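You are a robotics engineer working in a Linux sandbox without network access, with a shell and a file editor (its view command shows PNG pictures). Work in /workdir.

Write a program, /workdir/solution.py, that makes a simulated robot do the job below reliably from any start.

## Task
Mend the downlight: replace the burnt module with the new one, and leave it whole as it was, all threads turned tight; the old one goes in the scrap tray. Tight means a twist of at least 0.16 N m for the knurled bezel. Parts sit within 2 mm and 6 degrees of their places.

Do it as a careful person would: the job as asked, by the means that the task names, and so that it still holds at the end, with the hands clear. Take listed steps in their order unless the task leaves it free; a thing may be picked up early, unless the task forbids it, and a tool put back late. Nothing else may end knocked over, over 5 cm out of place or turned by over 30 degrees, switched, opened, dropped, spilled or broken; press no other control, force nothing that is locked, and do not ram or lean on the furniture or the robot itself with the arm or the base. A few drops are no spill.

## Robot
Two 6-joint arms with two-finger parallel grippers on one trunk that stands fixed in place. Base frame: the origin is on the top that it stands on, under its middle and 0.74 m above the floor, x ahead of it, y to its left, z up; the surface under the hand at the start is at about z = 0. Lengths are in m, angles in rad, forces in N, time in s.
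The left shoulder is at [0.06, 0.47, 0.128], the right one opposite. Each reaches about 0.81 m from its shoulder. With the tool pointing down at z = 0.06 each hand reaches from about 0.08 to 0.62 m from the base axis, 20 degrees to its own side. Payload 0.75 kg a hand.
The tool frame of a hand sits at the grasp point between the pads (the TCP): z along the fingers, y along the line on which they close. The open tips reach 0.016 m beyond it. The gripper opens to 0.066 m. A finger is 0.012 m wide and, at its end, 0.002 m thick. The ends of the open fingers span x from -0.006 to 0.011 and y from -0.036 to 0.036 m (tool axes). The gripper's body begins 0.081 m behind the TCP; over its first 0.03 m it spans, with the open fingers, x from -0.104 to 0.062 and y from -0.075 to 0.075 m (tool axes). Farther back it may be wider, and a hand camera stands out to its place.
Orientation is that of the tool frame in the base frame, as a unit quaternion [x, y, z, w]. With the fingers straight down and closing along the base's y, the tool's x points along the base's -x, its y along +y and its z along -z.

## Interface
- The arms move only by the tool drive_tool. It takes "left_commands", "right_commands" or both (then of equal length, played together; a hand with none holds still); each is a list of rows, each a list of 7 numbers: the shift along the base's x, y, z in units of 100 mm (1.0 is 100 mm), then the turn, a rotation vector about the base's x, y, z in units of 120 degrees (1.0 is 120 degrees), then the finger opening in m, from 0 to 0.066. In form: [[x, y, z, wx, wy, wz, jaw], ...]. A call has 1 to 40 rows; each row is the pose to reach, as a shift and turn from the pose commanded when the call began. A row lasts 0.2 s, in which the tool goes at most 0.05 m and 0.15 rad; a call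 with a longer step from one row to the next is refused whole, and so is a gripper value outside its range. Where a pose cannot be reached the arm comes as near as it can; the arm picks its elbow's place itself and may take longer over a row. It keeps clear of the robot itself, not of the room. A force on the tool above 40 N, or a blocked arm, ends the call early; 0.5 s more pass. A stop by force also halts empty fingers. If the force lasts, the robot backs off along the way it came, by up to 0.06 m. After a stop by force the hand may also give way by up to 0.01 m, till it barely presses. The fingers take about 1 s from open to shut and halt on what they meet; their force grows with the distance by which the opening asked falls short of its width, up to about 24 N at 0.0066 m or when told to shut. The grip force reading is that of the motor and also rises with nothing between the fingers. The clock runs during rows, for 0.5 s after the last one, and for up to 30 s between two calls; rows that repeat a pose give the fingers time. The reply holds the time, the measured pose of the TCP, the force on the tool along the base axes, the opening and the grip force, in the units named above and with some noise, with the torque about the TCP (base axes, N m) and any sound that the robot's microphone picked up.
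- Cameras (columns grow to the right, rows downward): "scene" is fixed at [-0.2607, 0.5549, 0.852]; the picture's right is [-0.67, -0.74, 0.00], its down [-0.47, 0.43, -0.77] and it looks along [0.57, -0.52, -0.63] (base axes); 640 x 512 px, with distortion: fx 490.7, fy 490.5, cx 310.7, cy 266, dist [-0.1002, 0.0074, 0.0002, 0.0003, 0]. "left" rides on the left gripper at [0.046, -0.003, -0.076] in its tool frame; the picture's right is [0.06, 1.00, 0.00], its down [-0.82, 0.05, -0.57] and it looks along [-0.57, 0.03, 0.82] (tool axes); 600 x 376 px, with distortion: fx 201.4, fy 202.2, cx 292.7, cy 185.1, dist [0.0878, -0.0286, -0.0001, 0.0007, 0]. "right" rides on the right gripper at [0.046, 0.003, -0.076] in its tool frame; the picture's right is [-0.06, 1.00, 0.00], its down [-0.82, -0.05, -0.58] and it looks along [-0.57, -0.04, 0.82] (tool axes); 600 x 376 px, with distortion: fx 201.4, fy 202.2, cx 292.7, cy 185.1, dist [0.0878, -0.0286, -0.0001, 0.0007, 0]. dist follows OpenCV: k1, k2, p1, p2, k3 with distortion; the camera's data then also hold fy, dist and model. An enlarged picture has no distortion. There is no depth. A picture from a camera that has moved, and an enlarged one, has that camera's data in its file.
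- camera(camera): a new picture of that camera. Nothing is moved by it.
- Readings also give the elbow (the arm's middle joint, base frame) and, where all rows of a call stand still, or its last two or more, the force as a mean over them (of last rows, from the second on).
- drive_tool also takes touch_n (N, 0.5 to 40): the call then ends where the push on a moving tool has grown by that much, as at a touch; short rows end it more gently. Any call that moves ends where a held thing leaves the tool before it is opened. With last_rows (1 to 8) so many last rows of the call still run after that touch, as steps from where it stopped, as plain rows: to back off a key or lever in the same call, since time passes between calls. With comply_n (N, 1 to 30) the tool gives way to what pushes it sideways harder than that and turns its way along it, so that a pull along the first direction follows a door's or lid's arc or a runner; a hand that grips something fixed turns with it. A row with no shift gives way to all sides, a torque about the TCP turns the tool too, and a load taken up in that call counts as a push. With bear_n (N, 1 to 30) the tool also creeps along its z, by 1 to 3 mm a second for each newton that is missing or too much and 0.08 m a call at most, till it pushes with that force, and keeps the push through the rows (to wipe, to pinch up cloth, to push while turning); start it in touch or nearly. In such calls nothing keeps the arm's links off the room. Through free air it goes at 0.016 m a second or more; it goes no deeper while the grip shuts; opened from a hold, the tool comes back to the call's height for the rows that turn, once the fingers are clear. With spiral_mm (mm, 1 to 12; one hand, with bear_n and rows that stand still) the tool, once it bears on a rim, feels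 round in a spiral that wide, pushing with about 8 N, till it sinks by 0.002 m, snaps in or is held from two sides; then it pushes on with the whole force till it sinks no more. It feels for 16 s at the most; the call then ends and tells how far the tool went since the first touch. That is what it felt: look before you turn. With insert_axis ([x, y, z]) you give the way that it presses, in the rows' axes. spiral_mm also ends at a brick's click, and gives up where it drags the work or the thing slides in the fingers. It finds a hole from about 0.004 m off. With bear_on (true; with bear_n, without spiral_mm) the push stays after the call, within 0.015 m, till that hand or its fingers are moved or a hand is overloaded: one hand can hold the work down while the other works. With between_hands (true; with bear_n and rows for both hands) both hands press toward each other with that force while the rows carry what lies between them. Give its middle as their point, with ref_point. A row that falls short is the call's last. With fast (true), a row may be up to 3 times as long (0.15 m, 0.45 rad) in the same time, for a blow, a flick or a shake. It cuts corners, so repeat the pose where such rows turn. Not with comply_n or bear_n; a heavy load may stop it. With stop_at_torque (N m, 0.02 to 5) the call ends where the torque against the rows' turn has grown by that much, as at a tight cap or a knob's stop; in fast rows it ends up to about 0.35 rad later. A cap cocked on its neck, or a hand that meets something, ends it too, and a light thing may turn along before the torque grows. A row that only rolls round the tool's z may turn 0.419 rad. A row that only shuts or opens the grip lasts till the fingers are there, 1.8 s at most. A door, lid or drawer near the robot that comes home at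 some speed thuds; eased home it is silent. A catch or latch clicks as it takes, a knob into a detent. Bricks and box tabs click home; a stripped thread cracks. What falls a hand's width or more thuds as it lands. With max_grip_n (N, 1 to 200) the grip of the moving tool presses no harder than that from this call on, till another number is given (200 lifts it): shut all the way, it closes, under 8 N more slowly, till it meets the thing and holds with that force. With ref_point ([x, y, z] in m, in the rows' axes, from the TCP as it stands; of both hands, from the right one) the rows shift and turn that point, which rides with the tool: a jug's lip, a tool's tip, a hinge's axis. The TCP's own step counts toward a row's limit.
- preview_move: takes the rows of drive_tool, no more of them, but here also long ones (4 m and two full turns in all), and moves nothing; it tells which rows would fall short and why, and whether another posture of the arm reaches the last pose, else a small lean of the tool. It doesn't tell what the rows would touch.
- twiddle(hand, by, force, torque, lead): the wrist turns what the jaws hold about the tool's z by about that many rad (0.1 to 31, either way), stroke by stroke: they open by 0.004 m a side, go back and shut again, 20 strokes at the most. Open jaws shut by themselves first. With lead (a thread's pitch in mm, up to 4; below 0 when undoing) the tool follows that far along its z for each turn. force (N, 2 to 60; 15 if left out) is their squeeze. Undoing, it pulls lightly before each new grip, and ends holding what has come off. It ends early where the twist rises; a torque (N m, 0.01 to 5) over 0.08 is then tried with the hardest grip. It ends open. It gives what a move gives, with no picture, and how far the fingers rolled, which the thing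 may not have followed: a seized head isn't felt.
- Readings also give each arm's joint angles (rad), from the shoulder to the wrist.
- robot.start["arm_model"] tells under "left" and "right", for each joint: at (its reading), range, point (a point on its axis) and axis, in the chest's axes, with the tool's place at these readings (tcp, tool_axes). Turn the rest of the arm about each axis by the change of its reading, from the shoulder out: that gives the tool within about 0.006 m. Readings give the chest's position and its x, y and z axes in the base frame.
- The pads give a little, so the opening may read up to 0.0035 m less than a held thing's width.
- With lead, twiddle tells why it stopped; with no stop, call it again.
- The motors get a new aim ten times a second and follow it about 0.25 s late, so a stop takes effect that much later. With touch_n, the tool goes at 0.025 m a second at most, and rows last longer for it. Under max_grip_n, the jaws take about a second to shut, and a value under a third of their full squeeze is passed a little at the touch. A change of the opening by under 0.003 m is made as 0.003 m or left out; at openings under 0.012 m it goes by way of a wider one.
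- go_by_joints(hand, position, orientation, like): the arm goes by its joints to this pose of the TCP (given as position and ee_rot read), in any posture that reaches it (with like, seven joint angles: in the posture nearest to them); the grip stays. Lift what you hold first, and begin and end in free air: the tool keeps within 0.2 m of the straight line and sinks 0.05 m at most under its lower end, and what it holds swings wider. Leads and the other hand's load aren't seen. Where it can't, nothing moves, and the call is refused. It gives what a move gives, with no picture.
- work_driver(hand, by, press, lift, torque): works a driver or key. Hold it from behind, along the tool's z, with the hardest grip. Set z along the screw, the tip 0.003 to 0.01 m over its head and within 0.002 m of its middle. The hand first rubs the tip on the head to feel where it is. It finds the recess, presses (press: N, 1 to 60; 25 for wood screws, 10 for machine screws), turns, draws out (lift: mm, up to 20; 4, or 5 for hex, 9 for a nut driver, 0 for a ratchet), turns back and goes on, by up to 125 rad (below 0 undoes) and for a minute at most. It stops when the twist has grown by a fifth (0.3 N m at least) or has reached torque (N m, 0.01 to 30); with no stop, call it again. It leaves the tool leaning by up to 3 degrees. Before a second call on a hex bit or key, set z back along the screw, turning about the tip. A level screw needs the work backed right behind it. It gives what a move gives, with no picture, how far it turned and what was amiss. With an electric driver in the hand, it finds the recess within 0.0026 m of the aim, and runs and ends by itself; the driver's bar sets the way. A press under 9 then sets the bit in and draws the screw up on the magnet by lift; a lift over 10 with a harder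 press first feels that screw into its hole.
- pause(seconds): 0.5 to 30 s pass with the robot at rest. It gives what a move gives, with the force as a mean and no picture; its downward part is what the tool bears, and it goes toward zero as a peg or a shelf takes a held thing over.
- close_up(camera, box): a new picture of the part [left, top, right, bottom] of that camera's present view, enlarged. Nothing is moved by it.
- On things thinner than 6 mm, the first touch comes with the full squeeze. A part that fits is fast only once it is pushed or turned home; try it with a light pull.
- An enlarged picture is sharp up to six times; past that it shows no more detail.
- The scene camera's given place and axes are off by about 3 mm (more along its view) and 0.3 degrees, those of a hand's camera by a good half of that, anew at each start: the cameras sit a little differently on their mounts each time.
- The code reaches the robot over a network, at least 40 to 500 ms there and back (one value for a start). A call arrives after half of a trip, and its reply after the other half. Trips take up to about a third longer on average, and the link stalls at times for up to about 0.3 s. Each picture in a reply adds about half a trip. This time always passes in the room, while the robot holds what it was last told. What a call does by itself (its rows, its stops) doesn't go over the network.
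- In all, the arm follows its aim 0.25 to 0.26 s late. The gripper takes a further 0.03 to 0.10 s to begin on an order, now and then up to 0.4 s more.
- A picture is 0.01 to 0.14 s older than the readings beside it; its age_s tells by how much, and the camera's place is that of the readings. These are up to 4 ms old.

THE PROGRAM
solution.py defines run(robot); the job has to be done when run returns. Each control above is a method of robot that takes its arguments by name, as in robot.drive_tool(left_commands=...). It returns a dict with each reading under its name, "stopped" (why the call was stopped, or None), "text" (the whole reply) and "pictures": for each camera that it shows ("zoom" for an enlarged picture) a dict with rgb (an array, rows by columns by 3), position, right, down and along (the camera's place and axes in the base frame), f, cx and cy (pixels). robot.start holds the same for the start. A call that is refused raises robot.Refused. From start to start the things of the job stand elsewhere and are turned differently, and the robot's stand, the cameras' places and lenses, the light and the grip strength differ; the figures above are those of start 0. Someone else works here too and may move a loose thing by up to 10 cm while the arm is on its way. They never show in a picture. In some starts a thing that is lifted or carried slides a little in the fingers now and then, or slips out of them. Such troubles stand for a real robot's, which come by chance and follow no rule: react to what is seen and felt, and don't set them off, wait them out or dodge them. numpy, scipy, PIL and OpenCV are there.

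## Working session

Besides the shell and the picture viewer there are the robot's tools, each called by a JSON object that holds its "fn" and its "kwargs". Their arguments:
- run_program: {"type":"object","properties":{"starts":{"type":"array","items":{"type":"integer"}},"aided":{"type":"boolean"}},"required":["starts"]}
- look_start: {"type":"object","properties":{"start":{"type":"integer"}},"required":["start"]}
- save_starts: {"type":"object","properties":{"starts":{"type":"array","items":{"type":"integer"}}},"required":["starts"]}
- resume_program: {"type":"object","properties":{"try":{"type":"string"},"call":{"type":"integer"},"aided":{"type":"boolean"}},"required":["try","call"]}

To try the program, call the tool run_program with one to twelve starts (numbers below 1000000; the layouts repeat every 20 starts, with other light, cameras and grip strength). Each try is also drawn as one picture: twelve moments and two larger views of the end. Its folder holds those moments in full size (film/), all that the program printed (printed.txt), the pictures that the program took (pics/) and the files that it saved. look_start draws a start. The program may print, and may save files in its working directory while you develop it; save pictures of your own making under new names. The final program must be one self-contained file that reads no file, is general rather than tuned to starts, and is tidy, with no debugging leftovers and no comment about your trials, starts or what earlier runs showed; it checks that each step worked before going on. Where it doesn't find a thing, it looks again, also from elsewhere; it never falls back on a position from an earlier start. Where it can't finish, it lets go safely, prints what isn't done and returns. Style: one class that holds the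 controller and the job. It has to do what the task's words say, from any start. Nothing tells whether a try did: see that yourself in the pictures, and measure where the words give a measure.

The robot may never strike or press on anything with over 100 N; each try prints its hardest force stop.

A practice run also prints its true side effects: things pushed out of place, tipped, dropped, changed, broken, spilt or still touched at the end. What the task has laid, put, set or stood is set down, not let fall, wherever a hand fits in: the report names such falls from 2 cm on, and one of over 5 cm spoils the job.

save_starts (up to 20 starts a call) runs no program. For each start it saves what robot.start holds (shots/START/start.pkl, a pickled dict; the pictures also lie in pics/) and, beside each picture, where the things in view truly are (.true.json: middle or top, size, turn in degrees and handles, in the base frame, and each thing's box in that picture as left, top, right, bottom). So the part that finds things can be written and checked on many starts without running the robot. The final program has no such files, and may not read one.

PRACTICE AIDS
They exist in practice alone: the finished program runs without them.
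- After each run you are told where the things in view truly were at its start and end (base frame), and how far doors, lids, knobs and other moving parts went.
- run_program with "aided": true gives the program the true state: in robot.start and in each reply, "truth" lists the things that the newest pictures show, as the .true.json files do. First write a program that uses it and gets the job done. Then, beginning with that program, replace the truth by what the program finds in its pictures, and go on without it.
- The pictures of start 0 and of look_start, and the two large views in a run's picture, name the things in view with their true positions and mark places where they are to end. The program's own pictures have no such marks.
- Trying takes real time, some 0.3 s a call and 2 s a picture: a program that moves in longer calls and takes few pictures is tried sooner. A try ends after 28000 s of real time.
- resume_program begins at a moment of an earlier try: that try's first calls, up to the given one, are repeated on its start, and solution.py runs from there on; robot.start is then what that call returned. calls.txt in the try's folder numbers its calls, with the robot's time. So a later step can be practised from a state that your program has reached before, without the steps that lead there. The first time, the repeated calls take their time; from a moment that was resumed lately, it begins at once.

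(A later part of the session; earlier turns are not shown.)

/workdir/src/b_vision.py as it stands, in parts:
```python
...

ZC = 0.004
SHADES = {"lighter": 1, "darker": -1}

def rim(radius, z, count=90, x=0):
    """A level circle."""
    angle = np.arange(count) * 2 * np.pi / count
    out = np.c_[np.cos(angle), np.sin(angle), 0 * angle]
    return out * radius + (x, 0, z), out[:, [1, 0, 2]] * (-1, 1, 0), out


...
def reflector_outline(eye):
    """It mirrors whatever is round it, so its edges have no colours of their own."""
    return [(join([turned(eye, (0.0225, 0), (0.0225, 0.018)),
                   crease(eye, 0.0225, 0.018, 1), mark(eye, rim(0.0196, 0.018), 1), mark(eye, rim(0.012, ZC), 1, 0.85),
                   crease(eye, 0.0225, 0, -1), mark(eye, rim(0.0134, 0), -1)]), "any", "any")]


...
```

```bash
cd /workdir; cat src/d_job.py; cat src/dev.py
```

```text
    # ------------------------------------------------------------ getting ready

    def survey(self):
        """Find the things, and choose the arm that works at the lamp."""
        rough = self.find(LAMP)
        view = self.look("scene", rough[:3, 3] + 0.04 * UP, 0.1)
        found = fit(view, slide(view, rough, lamp_outline, 60), lamp_outline, (0.02, 0.02, 0.02, 1e-4, 1e-4, 0.15),
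                    (20, 12, 6, 3))
        self.jig = frame(rough[:3, 3], UP * yaw_of(found.pose if found.share > 0.4 else rough))
        self.worker = self.arms["left" if rough[1, 3] > -0.025 else "right"]
        self.rest(self.other(self.worker))
        self.find(TRAY)
        self.find(NEW)

    def sight_jig(self, arm, rough):
        """Correct an arm's model by a look at the jig."""
        view = self.look(arm.side, self.jig[:3, 3] + 0.04 * UP, 0.09 if rough else 0.065)
        pose = slide(view, self.jig, lamp_outline, 70) if rough else self.jig
        found = fit(view, pose, lamp_outline, reaches=(20, 12, 6, 3, 3) if rough else (8, 4, 3))
        if found.share < 0.5 or found.count < 100:
            return False
        return self.correct(arm, view, found, self.jig, [1e-4] * 3 + [1e-3] * 3) is not None

    def calibrate(self):
        """Learn the working arm's errors by looking at the jig from several sides."""
        arm, middle = self.worker, self.jig[:3, 3]
        bearing, sightings = self.bearing(arm, middle), 0
        for heading, lean, offset in 2 * [
                (0, 0.2, (-0.02, 0, 0.16)), (0, 0.3, (0, 0, 0.125)), (0.8, 0.4, (-0.05, -0.05, 0.14)),
                (-0.8, 0.4, (-0.05, 0.05, 0.14)), (-2, 0, (0, 0, 0.125)), (2, 0, (0, 0, 0.125)), (0, 0, (0, 0, 0.125))]:
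            margin = 0 if sightings else 0.01
            self.travel(arm, tool_pose(place(frame(middle + margin * UP, UP * bearing), offset), bearing + heading, lean))
            if (sightings and self.sight_jig(arm, rough=False)) or self.sight_jig(arm, rough=True):
                sightings += 1
            if sightings >= 6 and heading == lean == 0:
                return
        raise RuntimeError("the hand's camera does not make out the jig")

    # ------------------------------------------------------------ taking and setting down

    def free_spot(self, arm, relay):
        """A bare place on the bench near the lamp; for a relay, one that both arms reach."""
        spots, middle = grid((0.13, 0.45), (-0.45, 0.45), 0.01), self.jig[:3, 3]
        cluttered = coverage(self.look("scene"), spots, "not green", np.vstack([ring(0.02, 0), ring(0.05, 0)]))
        cost = apart(spots, middle) + 0.3 * cluttered
        room = 0.07 if self.handy(arm) else 0.14
        limits = [apart(spots, middle) - 0.06 - room, middle[0] - 0.02 - spots[:, 0], apart(spots, 0) - 0.1 - room]
        limits += [apart(spots, pose[:3, 3]) - thing.radius - room for thing, pose in self.loose.values()]
        for user in self.arms.values() if relay else [arm]:
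            limits += [REACH - 0.02 - apart(spots, user.shoulder), apart(spots, user.shoulder) - 0.24]
        if not relay:
            cost += 0.5 * np.maximum(0, REACH - apart(spots, self.other(arm).shoulder))
        return spots[(cost - 30 * np.minimum(0, limits).sum(0)).argmin()]

    def pin_turn(self, pose):
        """The least turn that brings a module's holes in line with the pins."""
        return wrap(yaw_of(self.jig) + np.pi / 2 - yaw_of(pose), np.pi)

    def reaches(self, arm, pose):
        """Whether an arm gets to a tool pose with its elbow and its wrist well bent."""
        q = self.joints_for(arm, pose)
        return q[2] > 0.4 and q[4] > 0.4 and abs(q[3]) < 1.9 and abs(q[5]) < ROLL_LIMIT

    def best_grasp(self, arm, part, pose):
        """The tool pose for taking a part: with room for the hand, and easy to seat it or to right it from."""
        point = place(pose, UP * (part.hold if tilt_of(pose) < 1 else part.waist))
        point[2] = max(point[2], 0.009)
        bearing, posts, points = self.bearing(arm, point), self.obstacles(but=part), hull(arm.jaw)
        options = []
        for heading in bearing + np.linspace(-2.6, 2.6, 53):
            for lean in LEANS[0] + 0.02, -0.3, 0, LEAN, 0.6, LEANS[1] - 0.01:
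                tool = tool_pose((0, 0, 0), heading, lean)
                square = swing(tool[:3, 1], unit(tool[:3, 1] - pose[:3, 2] * (pose[:3, 2] @ tool[:3, 1])))
                if norm(square) < 0.35:
                    tool = frame(point, square) @ tool
                    cost = laying(part, pose[:3, 2] @ tool[:3, :3])[0] + 3 * norm(square) ** 2
                    cost += 0.1 * (heading - bearing) ** 2 + 0.5 * (lean - LEAN) ** 2
                    cost += 1000 * max(0, lift(place(tool, points), posts, 0.003, 3))
                    cost += 100 * max(0, 0.075 - apart(place(tool, points), 0).min())
                    if part is NEW and arm is self.worker:
                        cost += 0.5 * wrap(heading + self.pin_turn(pose) - self.bearing(arm, self.jig[:3, 3]), np.pi) ** 2
                    options.append((cost, tool))
        for _, tool in sorted(options, key=lambda option: option[0]):
            if self.reaches(arm, tool):
                return tool
        raise RuntimeError(f"the {part.name} is out of reach")

    def approach(self, arm, part):
        """Hover over a part on the bench, following it if it has been moved; gives its pose and the tool's for it."""
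        pose = self.loose[part.name][1]
        goal = self.best_grasp(arm, part, pose)
        for attempt in range(6):
            self.hop(arm, goal @ frame(-0.06 * UP))
            view, found = self.inspect(arm, part, pose, 0.022)
            pose = found and self.correct(arm, view, found, on_bench(found.pose), (1, 1, 4e-4, 4e-3, 4e-3, 1))
            if pose is None:
                del self.loose[part.name]
                pose = self.find(part, (arm.side, "scene"))
                goal = self.best_grasp(arm, part, pose)
                continue
            pose = on_bench(pose)
            self.loose[part.name] = part, pose
            before, goal = goal, self.best_grasp(arm, part, pose)
            change = twist_of(inv(before) @ goal)
            if norm(change[:3]) < 0.012 and norm(change[3:]) < 0.35 or attempt > 2:
                return pose, goal
        raise RuntimeError(f"the {part.name} cannot be made out from close by")

    def grasp(self, arm, part, pose, goal):
        """Come down round a part and shut the fingers on it."""
        top = middle_of(part, pose)[2] + rise_of(part, pose)
        self.travel(arm, shifted(goal, UP * (top + 0.012 - place(goal, PADS)[2])))
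        if self.creep(arm, goal, 0.007) > 0.003:
            raise RuntimeError(f"the fingers meet something on their way to the {part.name}")
        self.settle(arm, goal, 0.001)
        self.grip(arm, 0)
        if not self.holds(arm, part):
            raise RuntimeError(f"the fingers missed the {part.name}")
        arm.part, arm.held = part, inv(self.hand(arm)) @ pose

    def take_from_bench(self, arm, part):
        arm.jaw = min(OPEN, 2 * part.radius + 0.017)
        self.grasp(arm, part, *self.approach(arm, part))
        del self.loose[part.name]
        self.check_hold(arm)
        self.rise(arm, 0.02)

    def take_from_lamp(self, arm, part):
        middle = self.jig[:3, 3]
        arm.jaw, bearing = OPEN, self.bearing(arm, middle)
        for turn in 0, 0.5:
            self.hop(arm, tool_pose(middle + UP * (part.seat + part.height + 0.022), bearing + turn, LEAN))
            seen = self.on_lamp(arm, part)
            if seen is not None:
                break
        else:
            self.stack.remove(part)
            raise RuntimeError(f"the {part.name} is not on the lamp")
        self.grasp(arm, part, self.jig @ seen, tool_pose(place(self.jig @ seen, UP * part.hold), bearing + turn, LEAN))
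        self.stack.remove(part)
        start = self.hand(arm)
        if self.creep(arm, shifted(start, UP * (part.entry + 0.006 - seen[2, 3]))) > 0.004:
            self.creep(arm, start)
            self.stack.append(part)
            self.let_go(arm)
            raise RuntimeError(f"the {part.name} does not come off the lamp")

    def handy(self, arm):
        """Whether the part in a hand is held so that it can go to its place."""
        return laying(arm.part, arm.held[:3, 2])[0] < 0.12

    def carrying(self, arm, point, heading=None):
        """The tool pose that has the held part standing on a point, facing as it does or another way.

        Over the lamp, the new module's holes are in line with the pins."""
        up = laying(arm.part, arm.held[:3, 2])[1]
        tool = tool_pose(point, heading_of(self.hand(arm)) if heading is None else heading, lean_of(up))
        pose = frame(turn=swing(tool[:3, :3] @ up, UP)) @ tool @ arm.held
        if arm.part is NEW and apart(point, self.jig[:3, 3]) < 0.01:
            pose = frame(turn=UP * self.pin_turn(pose)) @ pose
        return stood(arm.part, pose, point) @ inv(arm.held)

    def facing(self, arm, point):
        """The way to face at a point: along the arm, or across it where the hand has to lean far."""
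        bearing = self.bearing(arm, point)
        return bearing + (0 if self.handy(arm) else np.copysign(np.pi / 2, wrap(heading_of(self.hand(arm)) - bearing)))

    def carry_to(self, arm, point):
        """Carry the held part to a point, and right it there if it has turned in the fingers."""
        for _ in range(3):
            self.hop(arm, self.carrying(arm, point, self.facing(arm, point)))
            self.check_hold(arm)
            if norm(self.miss(arm, self.carrying(arm, point))[1]) < 0.04:
                return
            self.rise(arm, 0.008)

    def let_go(self, arm):
        """Open the fingers and rise clear of what they held."""
        part, arm.part = arm.part, None
        if arm.jaw == 0:
            self.grip(arm, min(OPEN, 2 * part.radius + 0.014) if part else OPEN)
        self.creep(arm, shifted(self.hand(arm), UP * ((part or BEZEL).radius + 0.002)), 0.008)
        self.rise(arm, 0.018)

    def set_down(self, arm, point):
        """Lower the held part on to a level surface and let it go."""
        self.carry_to(arm, point + 0.014 * UP)
        if self.creep(arm, self.carrying(arm, point - UP * (0 if arm is self.worker and self.handy(arm) else 0.004))) > 0.012:
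            raise RuntimeError(f"something is in the way of the {arm.part.name}")
        self.loose[arm.part.name] = arm.part, self.hand(arm) @ arm.held
        self.let_go(arm)

    def scrap(self, arm):
        """Lay the held module in the tray."""
        for _ in range(4):
            tray = self.loose[TRAY.name][1]
            self.carry_to(arm, tray[:3, 3] + 0.06 * UP)
            if apart(self.find(TRAY, (arm.side, "scene"))[:3, 3], tray[:3, 3]) < 0.015:
                self.set_down(arm, self.loose[TRAY.name][1][:3, 3] + 0.004 * UP)
                if not self.inspect(arm, BURNT, self.loose[BURNT.name][1])[1]:
                    raise RuntimeError("the burnt module is not seen in the tray")
                return
        raise RuntimeError("the scrap tray is not found under the hand")

    def seat(self, arm):
        """Put the held part in its place on the lamp."""
        part, middle = arm.part, self.jig[:3, 3]
        for offset in (0, 0, 0), (0, 0, 0), *ring(0.001, 0, 4):
            self.carry_to(arm, middle + UP * (part.entry + 0.018))
            entry = self.carrying(arm, middle + offset + UP * (part.entry + 0.003))
            self.creep(arm, entry)
            self.settle(arm, entry, 0.0006)
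            if self.creep(arm, shifted(entry, UP * (part.seat - part.entry - 0.003)), 0.003) < 0.0022:
                break
            self.creep(arm, shifted(entry, UP * 0.005))
            self.rise(arm, 0.015)
            self.check_hold(arm)
        else:
            raise RuntimeError(f"the {part.name} does not go home")
        self.stack.append(part)
        self.let_go(arm)
        seen = self.on_lamp(arm, part)
        if (seen is None or norm(seen[:2, 3]) > 0.0016 or abs(seen[2, 3] - part.seat) > 0.0013 or tilt_of(seen) > 0.05
                or (part is NEW and abs(self.pin_turn(self.jig @ seen)) > 0.08)):
            raise RuntimeError(f"the {part.name} does not sit right")

    def bring(self, part, goal):
        """Take a part to the bench, the tray or the lamp, by way of the other arm if need be."""
        for _ in range(4):
            arm = taker = self.worker
            if goal == "tray":
                tray = self.loose[TRAY.name][1][:3, 3]
                taker = min(self.arms.values(), key=lambda arm: apart(tray, arm.shoulder))
            holder = next((arm for arm in self.arms.values() if arm.part), None)
            if holder:
                arm = holder
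            elif part in self.stack:
                self.rest(self.other(arm))
                self.take_from_lamp(arm, part)
            else:
                pose = self.loose[part.name][1] if part.name in self.loose else self.find(part)
                if goal == "bench":
                    return
                arm = taker if apart(pose[:3, 3], taker.shoulder) < REACH else self.other(taker)
                self.rest(self.other(arm))
                self.take_from_bench(arm, part)
            if goal != "bench" and arm is taker:
                return self.seat(arm) if goal == "lamp" else self.scrap(arm)
            self.set_down(arm, self.free_spot(arm, relay=goal != "bench"))
        raise RuntimeError(f"the {part.name} does not get to the {goal}")

    # ------------------------------------------------------------ the thread

    def clasp(self, arm, height, roll):
        """Take the bezel on the lamp with the hand upright and its last joint at an angle."""
        point = self.jig[:3, 3] + UP * (height + BEZEL.hold)
        bearing, arm.jaw = self.bearing(arm, point), OPEN
        goal = tool_pose(point, bearing - roll)
        if norm(self.miss(arm, goal)[0]) > 0.008:
            self.hop(arm, tool_pose(point + 0.04 * UP, bearing))
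            self.roll(arm, roll - arm.q[5])
            self.travel(arm, shifted(goal, 0.03 * UP))
            self.creep(arm, goal, 0.007)
        else:
            self.roll(arm, roll - arm.q[5])
        self.settle(arm, goal, 0.001)
        self.grip(arm, 0)
        if not self.holds(arm, BEZEL):
            raise RuntimeError("the fingers missed the bezel")

    def unclasp(self, arm, guess):
        """Open the hand, turn it to the front and measure the height of the bezel."""
        self.grip(arm, OPEN)
        for roll in 0, 0.8, -0.8:
            self.roll(arm, roll - arm.q[5])
            seen = self.on_lamp(arm, BEZEL, guess)
            if seen is not None:
                return seen[2, 3]
        raise RuntimeError("the bezel is not seen on the lamp")

    def unscrew(self):
        """Turn the bezel out until it stops rising."""
        arm, height = self.worker, TIGHT_HEIGHT
        for _ in range(8):
            self.clasp(arm, height, ROLL_LIMIT)
            self.roll(arm, -2 * ROLL_LIMIT, 0.2)
            before, height = height, self.unclasp(arm, height + 0.001)
            if height > BEZEL.seat - 0.001 and height - before < 0.0009:
                self.let_go(arm)
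                return
        raise RuntimeError("the bezel does not come loose")

    def snug(self, arm, wanted):
        """Turn on in small steps until the twist is as wanted or the fingers slip; gives the twist reached."""
        start, twists = self.hand(arm), [0, 0]
        while len(twists) < 16 and np.mean(twists[-2:]) < wanted and arm.q[5] < ROLL_LIMIT + 0.1:
            self.roll(arm, 0.05)
            if norm(self.miss(arm, start)[0][:2]) > 0.002:
                break
            twists.append(self.twist(arm))
        return np.convolve(twists, [0.5, 0.5]).max()

    def tighten(self):
        """Turn the bezel in until it is down and the twist has grown well beyond that of the running thread."""
        arm, height, running, wanted = self.worker, BEZEL.seat, [], 1.5 * TIGHT_TWIST
        for _ in range(9):
            self.clasp(arm, height, -ROLL_LIMIT)
            growth = 0
            if self.roll(arm, 2 * ROLL_LIMIT, 0.2, stop_at_torque=0.1):
                idle = np.median(running or [0.1])
                growth = self.snug(arm, idle + wanted) - idle
            else:
                running.append(self.twist(arm))
            height = self.unclasp(arm, max(TIGHT_HEIGHT, height - 0.001))
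            if growth >= wanted:
                self.let_go(arm)
                if height > TIGHT_HEIGHT + 0.001:
                    raise RuntimeError("the bezel jams before it is down")
                print(f"The bezel is down and holds a twist of over {growth:.2f} N m.")
                return
            if growth > TIGHT_TWIST / 2:
                wanted = max(TIGHT_TWIST, wanted - 0.03)
        raise RuntimeError("the bezel does not get tight")

    # ------------------------------------------------------------ the job

    def recover(self):
        """Get the hands back into free air after a mishap."""
        self.ask("pause", seconds=1)
        for arm in self.arms.values():
            if arm.part and self.holds(arm, arm.part):
                self.rise(arm, 0.015)
                continue
            if arm.part:  # it may have fallen on to the lamp, so it is looked for there first
                self.stack.append(arm.part)
            if arm.jaw == 0 or self.hand(arm)[2, 3] < 0.11:
                self.let_go(arm)

    def attempt(self, name, step, tries=6):
        for k in range(tries):
            try:
                if k:
                    self.recover()
                step()
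                return True
            except (RuntimeError, ValueError, cv2.error) as trouble:
                print(f"Trying to {name}: {trouble}.")
        return False

    def withdraw(self):
        """Put down whatever is still held, and take the hands away."""
        for arm in self.arms.values():
            if arm.part:
                self.set_down(arm, self.free_spot(arm, relay=False))
            elif arm.jaw == 0:
                self.let_go(arm)
            self.rest(arm)

    def mend(self):
        steps = [("find the things", self.survey),
                 ("calibrate the arm", self.calibrate),
                 ("unscrew the bezel", self.unscrew),
                 ("take off the bezel", partial(self.bring, BEZEL, "bench")),
                 ("take off the lens and the reflector", partial(self.bring, LENS, "bench")),
                 ("scrap the burnt module", partial(self.bring, BURNT, "tray")),
                 ("fit the new module", partial(self.bring, NEW, "lamp")),
                 ("put back the reflector and the lens", partial(self.bring, LENS, "lamp")),
                 ("put back the bezel", partial(self.bring, BEZEL, "lamp")),
                 ("tighten the bezel", self.tighten)]
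        while steps and self.attempt(*steps[0]):
            steps.pop(0)
        self.attempt("take the hands away", self.withdraw)
        print("Not done: " + "; ".join(name for name, _ in steps) + "." if steps else "The downlight is mended.")

import pickle
from PIL import Image
np.set_printoptions(precision=2, suppress=True, linewidth=170)
PARTS={p.name:p for p in (LAMP,TRAY,BEZEL,LENS,BURNT,NEW)}
LOG=open('log.txt','w'); _print=print
def print(*a,**k):
    _print(*a,**k)
    if 'file' not in k: _print(*a,file=LOG,flush=True)
class Dev(Mender):
    def __init__(s, robot, load=None):
        s.log=[]; s.views=[]; s.n=0; s.depth=0
        if load:
            d=pickle.loads(__import__('base64').b64decode(load)); s.__dict__.update(d); s.robot=robot; s.state=dict(robot.start); s.depth=0
            s.stack=[PARTS[n] for n in s.stack]; s.loose={n:(PARTS[n],p) for n,p in s.loose.items()}
            for a in s.arms.values(): a.part=a.part and PARTS[a.part]
            for k,l in s.lenses.items(): l['rgb']=np.zeros(l['rgb'],np.uint8)
            s.ask('pause',seconds=.5)
        else: super().__init__(robot)
    def p(s,*a): print(f'{s.n:3d} {s.state.get("clock",0):5.0f}'+'  '*s.depth,*a,file=LOG,flush=True)
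    def ask(s, control, **a):
        r=super().ask(control, **a); s.n+=1
        s.log.append((control,a,{k:v for k,v in r.items() if k not in('pictures','text')}))
        x=[l for l in r['text'].split('\n') if l and not l.startswith(('left','right','chest','clock')) and control in('drive_tool','pause')]
        if x: s.p('>>',x)
        return r
    def mark(s,name):
        import copy
        d={k:v for k,v in s.__dict__.items() if k not in('robot','state','log','views','stack','loose','arms','worker')}
        d['arms']={k:SimpleNamespace(**{**vars(a),'part':a.part and a.part.name}) for k,a in s.arms.items()}; d['worker']=s.worker and d['arms'][s.worker.side]
        d['stack']=[p.name for p in s.stack]; d['loose']={n:p for n,(_,p) in s.loose.items()}
        d['lenses']={k:{**l,'rgb':np.shape(l['rgb'])} for k,l in s.lenses.items()}
        open(f'mark_{name}.txt','w').write(__import__('base64').b64encode(pickle.dumps(d)).decode()); s.p('MARK',name,'call',s.n)
    def look(s,camera,centre=None,radius=0.):
        v=super().look(camera,centre,radius); s.views.append(dict(n=s.n,tag=camera,pic={k:x for k,x in v.lens.items() if k!='rgb'},pose=v.pose,jig=s.jig)); return v
    def inspect(s,arm,part,guess,margin=.014):
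        v,f=super().inspect(arm,part,guess,margin); s.views[-1].update(part=part.name,guess=guess,found=f and f.pose)
        s.p('inspect',part.name,None if not f else f'share {f.share:.2f} n {f.count} at {(f.pose[:3,3]-s.jig[:3,3])*1e3} tilt {np.degrees(f.pose[:2,2])} yaw {np.degrees(yaw_of(f.pose)):.1f} d {(f.pose-guess)[:3,3]*1e3}'); return v,f
    def correct(s,arm,view,found,known,leeway):
        h=s.hand(arm); r=super().correct(arm,view,found,known,leeway); s.p('correct',r is not None,f'share {found.share:.2f} n {found.count}',twist_of(inv(h)@s.hand(arm))*1e3); return r
    def spy(s,thing,cameras):
        r=super().spy(thing,cameras); s.p('spy',thing.name,cameras,None if r is None else (r[:2,3]*1e3,round(np.degrees(yaw_of(r))))); return r
    def nudge(s,arm,shift,turn):
        super().nudge(arm,shift,turn); s.say(arm,'. %5.1f'%(shift[2]*1e3),s.tip(arm))
    def attempt(s,name,step,tries=6):
        r=super().attempt(name,step,tries); s.k=getattr(s,'k',0)+1; s.mark(f's{s.k}'); return r
    def grip(s,arm,o): super().grip(arm,o); s.say(arm,'grip')
    def roll(s,arm,angle,pace=.4,**o): r=super().roll(arm,angle,pace,**o); s.say(arm,'roll %.2f'%angle); return r
    def travel(s,arm,goal,height=None): super().travel(arm,goal,height); s.say(arm,'travel err %s'%((s.hand(arm)-goal)[:3,3]*1e3).round(1))
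    def say(s,arm,t='',point=PADS):
        T=s.hand(arm); h=arm.side; P=T@arm.held if arm.part else T
        s.p(t,h[0],((place(T,point)-(0 if s.jig is None else s.jig[:3,3]))*1e3).round(1),'tilt',np.degrees(P[:2,2]).round(1),'q6 %.2f'%arm.q[5],'F',s.state[h+'_contact_force'],'M',s.state[h+'_ft_torque'],'w',s.state[h+'_grip_width'])
    def save(s): pickle.dump(s.log,open('log.pkl','wb')); pickle.dump(s.views,open('views.pkl','wb'))
def traced(name):
    def f(s,*a,**k):
        s.p(name.upper(),*[getattr(x,'name',None) or getattr(x,'side',None) or (x if isinstance(x,(str,float)) else x*1e3 if np.shape(x)==(3,) else '') for x in a]); s.depth+=1
        try: return getattr(Mender,name)(s,*a,**k)
        finally: s.depth-=1
    setattr(Dev,name,f)
for n_ in 'survey calibrate approach grasp take_from_bench take_from_lamp let_go set_down scrap seat bring recover clasp unscrew tighten snug withdraw find rest settle creep'.split(): traced(n_)
```

```bash
cd /workdir; cat lib.py; echo ------; cat t42.sh; echo ------; cat an42.py; echo ------; cat an46.py; echo -----; cat lg.sh; cat show.py; cat src/x7.py; cat src/x8.py; ls runs; ls shots | head -30; ls shots/0 pics | head -30
```

```text
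import pickle,sys,glob,json
exec(open('/workdir/src/a_geom.py').read()); exec(open('/workdir/src/b_vision.py').read())
from PIL import Image, ImageDraw
np.set_printoptions(precision=2, suppress=True, linewidth=170)
def load(run):
    d=glob.glob(f'/workdir/runs/{run}*')[0]; V=pickle.load(open(d+'/views.pkl','rb'))
    if 'rgb' not in V[0]['pic']:
        fs=sorted(glob.glob(d+'/pics/*.png'),key=lambda f:int(f.split('/')[-1].split('_')[0]))[-len(V):]
        for v,f in zip(V,fs): v['file']=f
    return V
def vw(v):
    return make_view(v['pic'] if 'rgb' in v['pic'] else {**v['pic'],'rgb':np.array(Image.open(v['file']).convert('RGB'))},v['pose'])
def overlay(view,pose,outline,reach=3,sc=2,im=None):
    im=im or Image.fromarray(np.clip(view.image,0,255).astype(np.uint8)).resize(tuple(sc*np.array(view.light.shape[::-1])),Image.BICUBIC); d=ImageDraw.Draw(im)
    seen=inv(view.pose)@pose
    pts,pix,nor,w=match_edges(view,seen,outline,reach); p0=project(view.lens,place(seen,pts)) if len(pts) else []
    for a,b,ww in zip(p0,pix,w):
        a=(a+.5)*sc; ok=ww>.3 and norm(a/sc-.5-b)<1.2
        d.ellipse([a[0]-1.5,a[1]-1.5,a[0]+1.5,a[1]+1.5],fill=(0,255,255) if ok else (255,0,255) if ww>.3 else (255,0,0))
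    return im
def montage(ims,out,cols=3,sc=.5):
    w=int(max(i.width for i in ims)*sc);h=int(max(i.height for i in ims)*sc)
    M=Image.new('RGB',(w*cols,h*((len(ims)+cols-1)//cols)))
    for k,i in enumerate(ims): M.paste(i.resize((int(i.width*sc),int(i.height*sc)),Image.LANCZOS),((k%cols)*w,(k//cols)*h))
    M.save(out)
def ortho(view,centre,z,half=.03,res=1e-4):
    g=np.arange(-half,half,res); X,Y=np.meshgrid(g,-g)
    P=np.stack([X+centre[0],Y+centre[1],X*0+z],-1)
    return sample(view.image,project(view.lens,place(inv(view.pose),P)))
from scipy.optimize import least_squares
def bundle(views,poses,make,P,free,rounds=(6,4,3,3),sp=(.001,)*3+(.01,)*3,tag=''):
    """make(P)->outline; P dict in mm"""
    P=dict(P); X=np.zeros((len(views),6)); sp=np.array(sp)
    for i,(v,p) in enumerate(zip(views,poses)):
        X[i]=twist_of(inv(p)@fit(v,p,make(P),sp*3,reaches=(4,3)).pose)
    for reach in rounds:
        obs=[]
        for i,(v,p) in enumerate(zip(views,poses)):
            seen=inv(v.pose)@p@frame(X[i,:3],X[i,3:]); eye=inv(seen)[:3,3]; O=make(P)(eye)
            D={k:make({**P,k:P[k]+1e-4})(eye) for k in free}
            for j,e in enumerate(O):
                pts,pix,nor,w=match_edges(v,seen,lambda _:[e],reach)
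                if not len(pts): continue
                idx=[norm(e[0][0]-q,axis=1).argmin() for q in pts]
                d=np.stack([(D[k][j][0][0][idx]-pts)/1e-4 if len(D[k][j][0][0])==len(e[0][0]) else 0*pts for k in free],-1)
                obs.append((i,j,pts,pix,nor,w,d))
        def res(x,split=False):
            dp=x[:len(free)]; Y=x[len(free):].reshape(-1,6)*sp; R=[]
            for i,j,pts,pix,nor,w,d in obs:
                seen=inv(views[i].pose)@poses[i]@frame(Y[i,:3],Y[i,3:])
                R.append(((project(views[i].lens,place(seen,pts+d@dp))-pix)*nor).sum(1)*(1 if split else np.sqrt(w)))
            return R if split else np.concatenate(R+[.3*x[len(free):],dp*.3])
        x=least_squares(res,np.r_[np.zeros(len(free)),(X/sp).ravel()],loss='cauchy',f_scale=.5).x
        for k,d in zip(free,x): P[k]+=d
        X=x[len(free):].reshape(-1,6)*sp
    R=res(x,True); print(tag,{k:round(float(P[k]),2) for k in free})
    for j in sorted({o[1] for o in obs}):
        r=np.concatenate([r for r,o in zip(R,obs) if o[1]==j]); w=np.concatenate([o[5] for o in obs if o[1]==j]); g=(np.abs(r)<1.2)&(w>.3)
        print('  edge',j,'n',len(r),'good %.2f rms %.2f mean %.2f'%(g.mean(),np.sqrt((r[g]**2).mean()),r[g].mean()))

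    return P,[p@frame(x[:3],x[3:]) for p,x in zip(poses,X)]
------
export OMP_NUM_THREADS=1 OPENBLAS_NUM_THREADS=1; (python an42.py $1 lens; python an42.py $1 reflector) > mine/o1.txt & (python an42.py $1 bezel; python an42.py $1 "new module";  python an42.py $1 "burnt module") > mine/o2.txt; wait; cat mine/o1.txt mine/o2.txt | sed 's/  */ /g; s/ module//' | awk '/<<<|NONE/ || $7<0.7'; head -2 mine/o1.txt
------
from lib import *
import time
V=load('029'); P={p.name:p for p in PARTS}
rng=np.random.default_rng(0)
for v in V:
    if v.get('kind') not in sys.argv[1].split(',') or (len(sys.argv)>2 and v['part']!=sys.argv[2]): continue
    part=P[v['part']]; view=vw(v); g=v['guess']; t=time.process_time()
    pt=base_of(part,g)*(1,1,v['kind'] in('held','lamp'))+np.r_[rng.normal(0,.004,2),0]
    f=recognise(view,[part],pt,.02); t=time.process_time()-t
    if f is None: print(v['n'],part.name,v['kind'],'tilt %.0f'%np.degrees(tilt_of(g)),'NONE'); continue
    ang=np.degrees(np.arccos(np.clip(f.pose[:3,2]@g[:3,2],-1,1)))
    print(v['n'],part.name,v['kind'],'tilt %.0f'%np.degrees(tilt_of(g)),'share %.2f score %.0f'%(f.share,f.score),'err %.0f'%ang,'d',((middle_of(part,f.pose)-middle_of(part,g))*1e3).round(1),'z %.1f'%(base_of(part,f.pose)[2]*1e3),'t %.1f'%t,'<<<<' if ang>12 else '',flush=True)
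------
from lib import *
P={p.name:p for p in PARTS}; P['lens with its reflector']=PAIR
R={}
for run in sys.argv[2:]:
  for v in load(run):
    if v.get('found') is None: continue
    part=P[v['part']]; view=vw(v); g=v['guess']; o=v['found']
    onl=apart(o[:3,3],v['jig'][:3,3])<.01; where='lamp' if onl and o[2,3]<part.seat+.003 else 'bench' if o[2,3]<.005 and v['pose'][2,3]>.13 else 'hand'
    if sys.argv[1]=='m': m=middle_of(part,g); f=best_of(measure(view,part,[frame(m,view.pose[:3,0]*p)@frame(-m)@g for p in (0,.15,-.15)],.02 if where=='bench' else .012))
    elif where=='hand': continue
    else: f=recognise(view,PARTS,g[:3,3],.025)
    if f is None or f.part is not part: print(run,v['n'],part.name,where,f and (f.part.name,f.share,f.score)); continue
    d=(f.pose-o)[:3,3]*1e3; a=np.degrees(norm(f.pose[:3,2]-o[:3,2]))
    if norm(d)>1 or a>1.5 or f.share<.65: print(run,v['n'],part.name,where,'share %.2f'%f.share,d,'%.1f'%a)
    R.setdefault((part.name,where),[]).append([f.share,*d,a])
for k,r in sorted(R.items()): r=np.array(r); print(k,len(r),'mean',r.mean(0),'sd',r.std(0),'min share %.2f'%r[:,0].min())
-----
#!/bin/bash
# lg.sh run from to
awk -v a=$2 -v b=$3 '{n=$1+0; if($1 ~ /^[0-9]+$/) cur=n; if(cur>=a && cur<=b) print}' /workdir/runs/$1*/log.txt | sed 's/  */ /g; s/\[ /[/g; s/array//g' | cut -c1-${4:-150}
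from lib import *
run=sys.argv[1]; ns=[int(x) for x in sys.argv[4:]]
V=[v for v in load(run) if v['n'] in ns]; ims=[]
for v in V:
    im=Image.open(v['file']).convert('RGB'); ImageDraw.Draw(im).text((3,3),f"{v['n']} {v['tag']}",fill=(255,0,255)); ims.append(im)
montage(ims,'mine/show.png',int(sys.argv[2]),float(sys.argv[3]))
def run(robot):
    s=Dev(robot)
    try: s.mend()
    finally: s.save()
PARTS.update({p.name:p for p in (REFLECTOR,GLASS)})
class Ex(Dev):
    blind=False
    def check_hold(s,arm):
        if not s.blind: return super().check_hold(arm)
        s.shot(arm,arm.part,s.hand(arm)@arm.held,.007,'held')
    def shot(s,arm,part,pose,margin,kind):
        s.look(arm.side,middle_of(part,pose),np.hypot(part.radius,part.height/2)+margin); s.views[-1].update(part=part.name,guess=pose,kind=kind,truth=s.state.get('truth'))
    def tour(s,arm,part):
        pose=s.loose[part.name][1]; m=middle_of(part,pose); b=s.bearing(arm,m); arm.jaw=OPEN
        for h,l,z in ((0,.25,.07),(1.57,0,.07),(-1.57,.25,.07),(0,-.3,.2)):
            s.travel(arm,tool_pose(m+UP*z,b+h,l)); s.shot(arm,part,pose,.022 if z<.1 else .04,'bench')
        s.look('scene',m,.06); s.views[-1].update(part=part.name,guess=pose,kind='scene',truth=s.state.get('truth'))
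        s.p('TRUTH',[t for t in s.state.get('truth',[]) if 'centre' in t and norm(np.array(t['centre'])-m)<.08],m)
    def quarter(s,arm,part,spot):
        global laying
        pose=s.loose[part.name][1]; arm.jaw=min(OPEN,2*part.radius+.017)
        t=min((t for t in s.state['truth'] if 'centre' in t),key=lambda t:norm(np.array(t['centre'])-middle_of(part,pose)))
        m=middle_of(part,pose); c=place(pose,UP*part.waist); c[2]=max(c[2],.009)
        b=s.bearing(arm,spot); goal=tool_pose(c,b+1.57,-.7)
        s.hop(arm,goal@frame(-.06*UP)); s.shot(arm,part,pose,.022,'lean')
        s.grasp(arm,part,pose,goal); del s.loose[part.name]; s.check_hold(arm); s.rise(arm,.02)
        new=stood(part,tool_pose(c,b+1.57,-.7+np.pi/2)@arm.held,spot); tool=new@inv(arm.held)
        s.hop(arm,shifted(tool,UP*.014)); s.check_hold(arm); s.creep(arm,shifted(tool,-.004*UP)); s.loose[part.name]=part,s.hand(arm)@arm.held; s.let_go(arm)
    def off(s,arm,part):
        m=s.jig[:3,3]; b=s.bearing(arm,m); arm.jaw=OPEN; pose=s.jig@frame(UP*part.seat)
        s.hop(arm,tool_pose(m+UP*(part.seat+part.height+.022),b,LEAN)); s.shot(arm,part,pose,.007,'lamp')
        s.grasp(arm,part,pose,tool_pose(place(pose,UP*part.hold),b,LEAN)); s.creep(arm,shifted(s.hand(arm),UP*.012)); s.stack.remove(part); s.check_hold(arm)
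def run(robot):
    s=Ex(robot)
    try:
        s.survey(); s.calibrate(); s.unscrew(); s.mark('a'); s.bring(BEZEL,'bench'); s.mark('b')
        arm=s.worker; s.stack=[BURNT,REFLECTOR,GLASS]; s.blind=True
        for part in GLASS,REFLECTOR,BURNT,NEW,BEZEL:
            try:
                if part in s.stack: s.off(arm,part)
                else:
                    s.blind=False; s.take_from_bench(arm,part); s.blind=True
                s.handy=lambda arm:False; spot=s.free_spot(arm,False); del s.handy
                s.set_down(arm,spot); s.tour(arm,part)
                for k in range(3):
                    s.quarter(arm,part,spot); s.tour(arm,part)
                s.quarter(arm,part,spot); s.tour(arm,part)
                pose=s.loose[part.name][1]; arm.jaw=OPEN; goal=s.best_grasp(arm,part,pose); s.hop(arm,goal@frame(-.06*UP)); s.grasp(arm,part,pose,goal); del s.loose[part.name]; s.rise(arm,.02)
                s.set_down(arm,np.array([.36,.0,0])+{'lens':0,'reflector':1,'burnt module':2,'new module':3,'bezel':4}[part.name]*np.array([-.055,.0,0]))
            except RuntimeError as e:
                print(part.name,e); s.let_go(arm); s.blind=True
            s.mark(part.name[:4])
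    finally: s.save()
002_start0
003_start0
004_start0
005_start0
006_start0
007_start0
008_start0
009_start0
010_start0
011_start2
012_start2
013_start2
014_start0
015_start0
015_start17
015_start2
015_start5
016_start0
017_start0
018_start0
019_start0
020_start0
021_start0
022_start0
023_start0
024_start0
025_start20
025_start21
026_start22
026_start23
026_start24
026_start25
026_start26
026_start27
026_start28
026_start29
026_start30
026_start31
026_start32
026_start33
027_start30
027_start31
027_start32
027_start33
027_start34
027_start35
027_start36
027_start37
027_start38
027_start39
027_start40
027_start41
028_start42
028_start43
028_start44
028_start45
028_start46
028_start47
028_start48
028_start49
028_start50
028_start51
028_start52
028_start53
029_start0
0
1
10
11
12
13
14
15
16
17
18
19
2
3
4
5
6
7
8
9
pics:

shots/0:
pics
start.pkl
```

```bash
cd /workdir; sed -n '/things of the job/,/fitting/p' src_old4/b_vision.py; ls runs/029* | head; ls runs/028*/ | head -30
```

```text
# ---------------------------------------------------------------- the things of the job
# Swatches are the colours that a thing shows at points of its own frame, whose origin is at its foot.

def ring(radius, z, count=16):
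    return rim(UP, radius, z, count=count)[0]


def patch(xs, ys, z):
    """A grid of points, mirrored into all four quarters."""
    return np.array([(a * x, b * y, z) for x in xs for y in ys for a in (-1, 1) for b in (-1, 1)])


def border(x, y, z):
    return np.vstack([patch([x], np.linspace(0.1, 0.9, 3) * y, z), patch(np.linspace(0.1, 0.9, 3) * x, [y], z)])


LAMP = SimpleNamespace(name="lamp", radius=0.05, turns=12, sure=0.3, swatches=[
    ("blue", patch([0.005, 0.017], [0.034, 0.044], 0.031)), ("dim", ring(0.024, 0.1)), ("pale", ring(0.008, 0.097)),
    ("pale dark blue", border(0.038, 0.063, 0.008)), ("green", border(0.058, 0.083, 0))])
TRAY = SimpleNamespace(name="scrap tray", radius=0.09, height=0.035, turns=18, sure=0.17, swatches=[
    ("red", border(0.055, 0.07, 0.034), "green", border(0.065, 0.08, 0.034)), ("not green", border(0.055, 0.07, 0.034)),
    ("not green", border(0.044, 0.059, 0)), ("not red", border(0.07, 0.085, 0.034))])

# hold: height of the finger pads on a part; entry and seat: heights of its foot as it meets the lamp and at home.
BEZEL = SimpleNamespace(
    name="bezel", radius=0.0287, height=0.0515, hold=0.027, entry=0.097, seat=0.053, turns=1, sure=0.5,
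    outline=bezel_outline,
    swatches=[("dim", ring(0.024, 0.0515)), ("dim", ring(0.024, 0.008)), ("green", ring(0.046, 0.026)),
              ("green", ring(0.055, 0.026))])
LENS = SimpleNamespace(
    name="lens with its reflector", radius=0.0225, height=0.026, hold=0.011, entry=0.0755, seat=0.071, turns=1,
    sure=0.55, outline=lens_outline,
    swatches=[("pale", ring(0.004, 0.026)), ("pale", ring(0.018, 0.026)), ("green", ring(0.029, 0.023)),
              ("green", ring(0.033, 0.023))])
BURNT = SimpleNamespace(
    name="burnt module", radius=0.0205, height=0.015, hold=0.009, entry=0.068, seat=0.06, turns=1, sure=0.4,
    outline=burnt_outline,
    swatches=[("brown", ring(0.016, 0.011)), ("dark pale", ring(0.004, 0.015)), ("green red", ring(0.032, 0.008))])
NEW = SimpleNamespace(
    name="new module", radius=0.0205, height=0.015, hold=0.009, entry=0.068, seat=0.06, turns=1, sure=0.45,
    outline=new_outline,
    swatches=[("yellow brown", ring(0.004, 0.015)), ("pale", ring(0.016, 0.011)), ("green", ring(0.032, 0.008))])


def grid(xs, ys, step):
    return np.array([(x, y, 0) for x in np.arange(*xs, step) for y in np.arange(*ys, step)])


def coverage(view, spots, colours, points, *more):
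    """For each spot, the share of the points round it that show one of the colours (and likewise for more pairs)."""
    if colours.startswith("not "):
        return 1 - coverage(view, spots, colours[4:], points)
    pairs, shares = [(colours, points), *zip(more[::2], more[1::2])], []
    for part in np.array_split(spots, len(spots) // 30000 + 1):
        shown = [sample(mask(view, colours), project(view.lens, place(inv(view.pose), part[:, None] + points)))
                 for colours, points in pairs]
        shares.append(np.prod(shown, 0).mean(1))
    return np.concatenate(shares)


def search(view, thing):
    """The pose on the bench at which a thing's swatches fit a picture best, and how well they do."""
    best = 0.0, None
    spots = grid((0.0, 0.7), (-0.6, 0.6), min(0.004, thing.radius / 8))
    for yaw in np.arange(thing.turns) * np.pi / thing.turns:
        turn, left, score = frame(turn=UP * yaw), spots, np.ones(len(spots))
        for swatch in thing.swatches:
            if len(left):
                score = score * coverage(view, left, *(x if isinstance(x, str) else place(turn, x) for x in swatch))
                left, score = left[score > 0.05], score[score > 0.05]
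        if len(left) and score.max() > best[0]:
            top = score > 0.9 * score.max()
            top &= norm(left - left[score.argmax()], axis=1) < thing.radius / 2
            best = score.max(), shifted(turn, left[top].mean(0))
    return best


# ---------------------------------------------------------------- fitting
calls.txt
film
film.png
log.pkl
log.txt
mark_a.txt
mark_b.txt
mark_beze.txt
mark_burn.txt
mark_lens.txt
runs/028_start42/:
calls.txt
film
film.png
log.pkl
log.txt
mark_s1.txt
mark_s10.txt
mark_s11.txt
mark_s2.txt
mark_s3.txt
mark_s4.txt
mark_s5.txt
mark_s6.txt
mark_s7.txt
mark_s8.txt
mark_s9.txt
pics
printed.txt
solution.py
views.pkl

runs/028_start43/:
calls.txt
film
film.png
log.pkl
log.txt
mark_s1.txt
mark_s10.txt
```

```bash
cd /workdir; python - <<'E'
s=open('src/b_vision.py').read()
s=s.replace("ZC = 0.004\n","").replace("rim(0.012, ZC)","rim(0.0124, 0.0028)")
open('src/b_vision.py','w').write(s)
E
time bash t42.sh bench,scene,lean; cat mine/o1.txt mine/o2.txt | wc -l
```

```text
170 lens bench tilt 91 share 0.58 score 41 err 5 d [-0.8 0.8 1. ] z -1.4 t 2.4 
368 reflector bench tilt 91 share 0.53 score 47 err 2 d [-0.9 2.2 -3.5] z -6.5 t 0.7 
372 reflector bench tilt 91 share 0.58 score 42 err 179 d [4.7 1.4 3.4] z 0.3 t 1.2 <<<<
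436 reflector bench tilt 89 share 0.58 score 58 err 1 d [0.1 0.1 0.5] z -1.1 t 0.9 
438 reflector bench tilt 89 share 0.69 score 85 err 3 d [ 0.4 -1.1 -1.2] z -3.0 t 0.9 
440 reflector bench tilt 89 share 0.67 score 52 err 179 d [3.4 0.4 1.6] z -0.0 t 0.8 <<<<
441 reflector scene tilt 89 share 0.68 score 82 err 2 d [1.8 0.9 3.3] z 1.7 t 1.3 
444 reflector lean tilt 89 share 0.69 score 83 err 3 d [ 0. -1.1 -1.3] z -3.1 t 0.6 
751 new bench tilt 90 NONE
137 lens bench tilt 0 share 0.98 score 193 err 1 d [-0.7 -0.4 -1.4] z -1.2 t 2.5 
139 lens bench tilt 0 share 0.84 score 149 err 0 d [-0.3 -0.5 -1.4] z -1.0 t 1.6 
145
real	2m54.152s
user	4m40.393s
sys	0m3.294s
```

```bash
cd /workdir; export OMP_NUM_THREADS=1 OPENBLAS_NUM_THREADS=1; time (timeout 550 python an46.py r 028_start42 028_start43 028_start44 > mine/o1.txt & timeout 550 python an46.py r 027_start34 027_start35 027_start36 > mine/o2.txt; wait); cat mine/o1.txt mine/o2.txt
```

```text
('bezel', 'bench') 3 mean [ 0.97 -0.07 -0.1   0.2   0.02] sd [0.01 0.01 0.02 0.02 0.01] min share 0.96
('bezel', 'lamp') 31 mean [ 0.8  -0.12 -0.17  0.22  0.09] sd [0.03 0.02 0.02 0.04 0.01] min share 0.74
('burnt module', 'bench') 4 mean [ 0.83 -0.   -0.    0.03  0.06] sd [0.05 0.01 0.01 0.02 0.02] min share 0.78
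('burnt module', 'lamp') 3 mean [ 0.92  0.01 -0.    0.01  0.05] sd [0.02 0.   0.01 0.   0.02] min share 0.89
('new module', 'bench') 5 mean [ 0.88  0.   -0.01  0.01  0.02] sd [0.02 0.   0.01 0.02 0.01] min share 0.85
('new module', 'lamp') 3 mean [ 0.82  0.01  0.02 -0.01  0.05] sd [0.01 0.01 0.02 0.03 0.03] min share 0.80
('reflector with its lens', 'bench') 3 mean [ 0.93 -0.05  0.03 -0.05  0.13] sd [0.01 0.02 0.03 0.05 0.06] min share 0.92
('reflector with its lens', 'lamp') 6 mean [ 0.9  -0.   -0.01 -0.01  0.07] sd [0.04 0.02 0.02 0.01 0.03] min share 0.84
027_start36 394 bezel lamp ('reflector', np.float64(0.8051856822437711), np.float64(109.81344964504241))
('bezel', 'bench') 3 mean [ 0.95 -0.08  0.07  0.18  0.03] sd [0.02 0.01 0.03 0.02 0.01] min share 0.93
('bezel', 'lamp') 29 mean [ 0.74 -0.11  0.16  0.21  0.09] sd [0.05 0.02 0.02 0.04 0.01] min share 0.68
('burnt module', 'lamp') 3 mean [ 0.86  0.   -0.    0.    0.02] sd [0.03 0.   0.   0.01 0.  ] min share 0.82
('new module', 'bench') 7 mean [ 0.88  0.01 -0.    0.01  0.02] sd [0.02 0.01 0.01 0.01 0.01] min share 0.85
('new module', 'lamp') 3 mean [ 0.81 -0.   -0.    0.01  0.02] sd [0.02 0.   0.   0.   0.01] min share 0.79
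('reflector with its lens', 'bench') 3 mean [ 0.93  0.01 -0.08 -0.19  0.07] sd [0.01 0.03 0.07 0.14 0.02] min share 0.92
('reflector with its lens', 'lamp') 6 mean [ 0.89 -0.02  0.   -0.02  0.1 ] sd [0.06 0.07 0.03 0.04 0.12] min share 0.82
real	6m15.864s
user	11m58.771s
sys	0m0.424s
```

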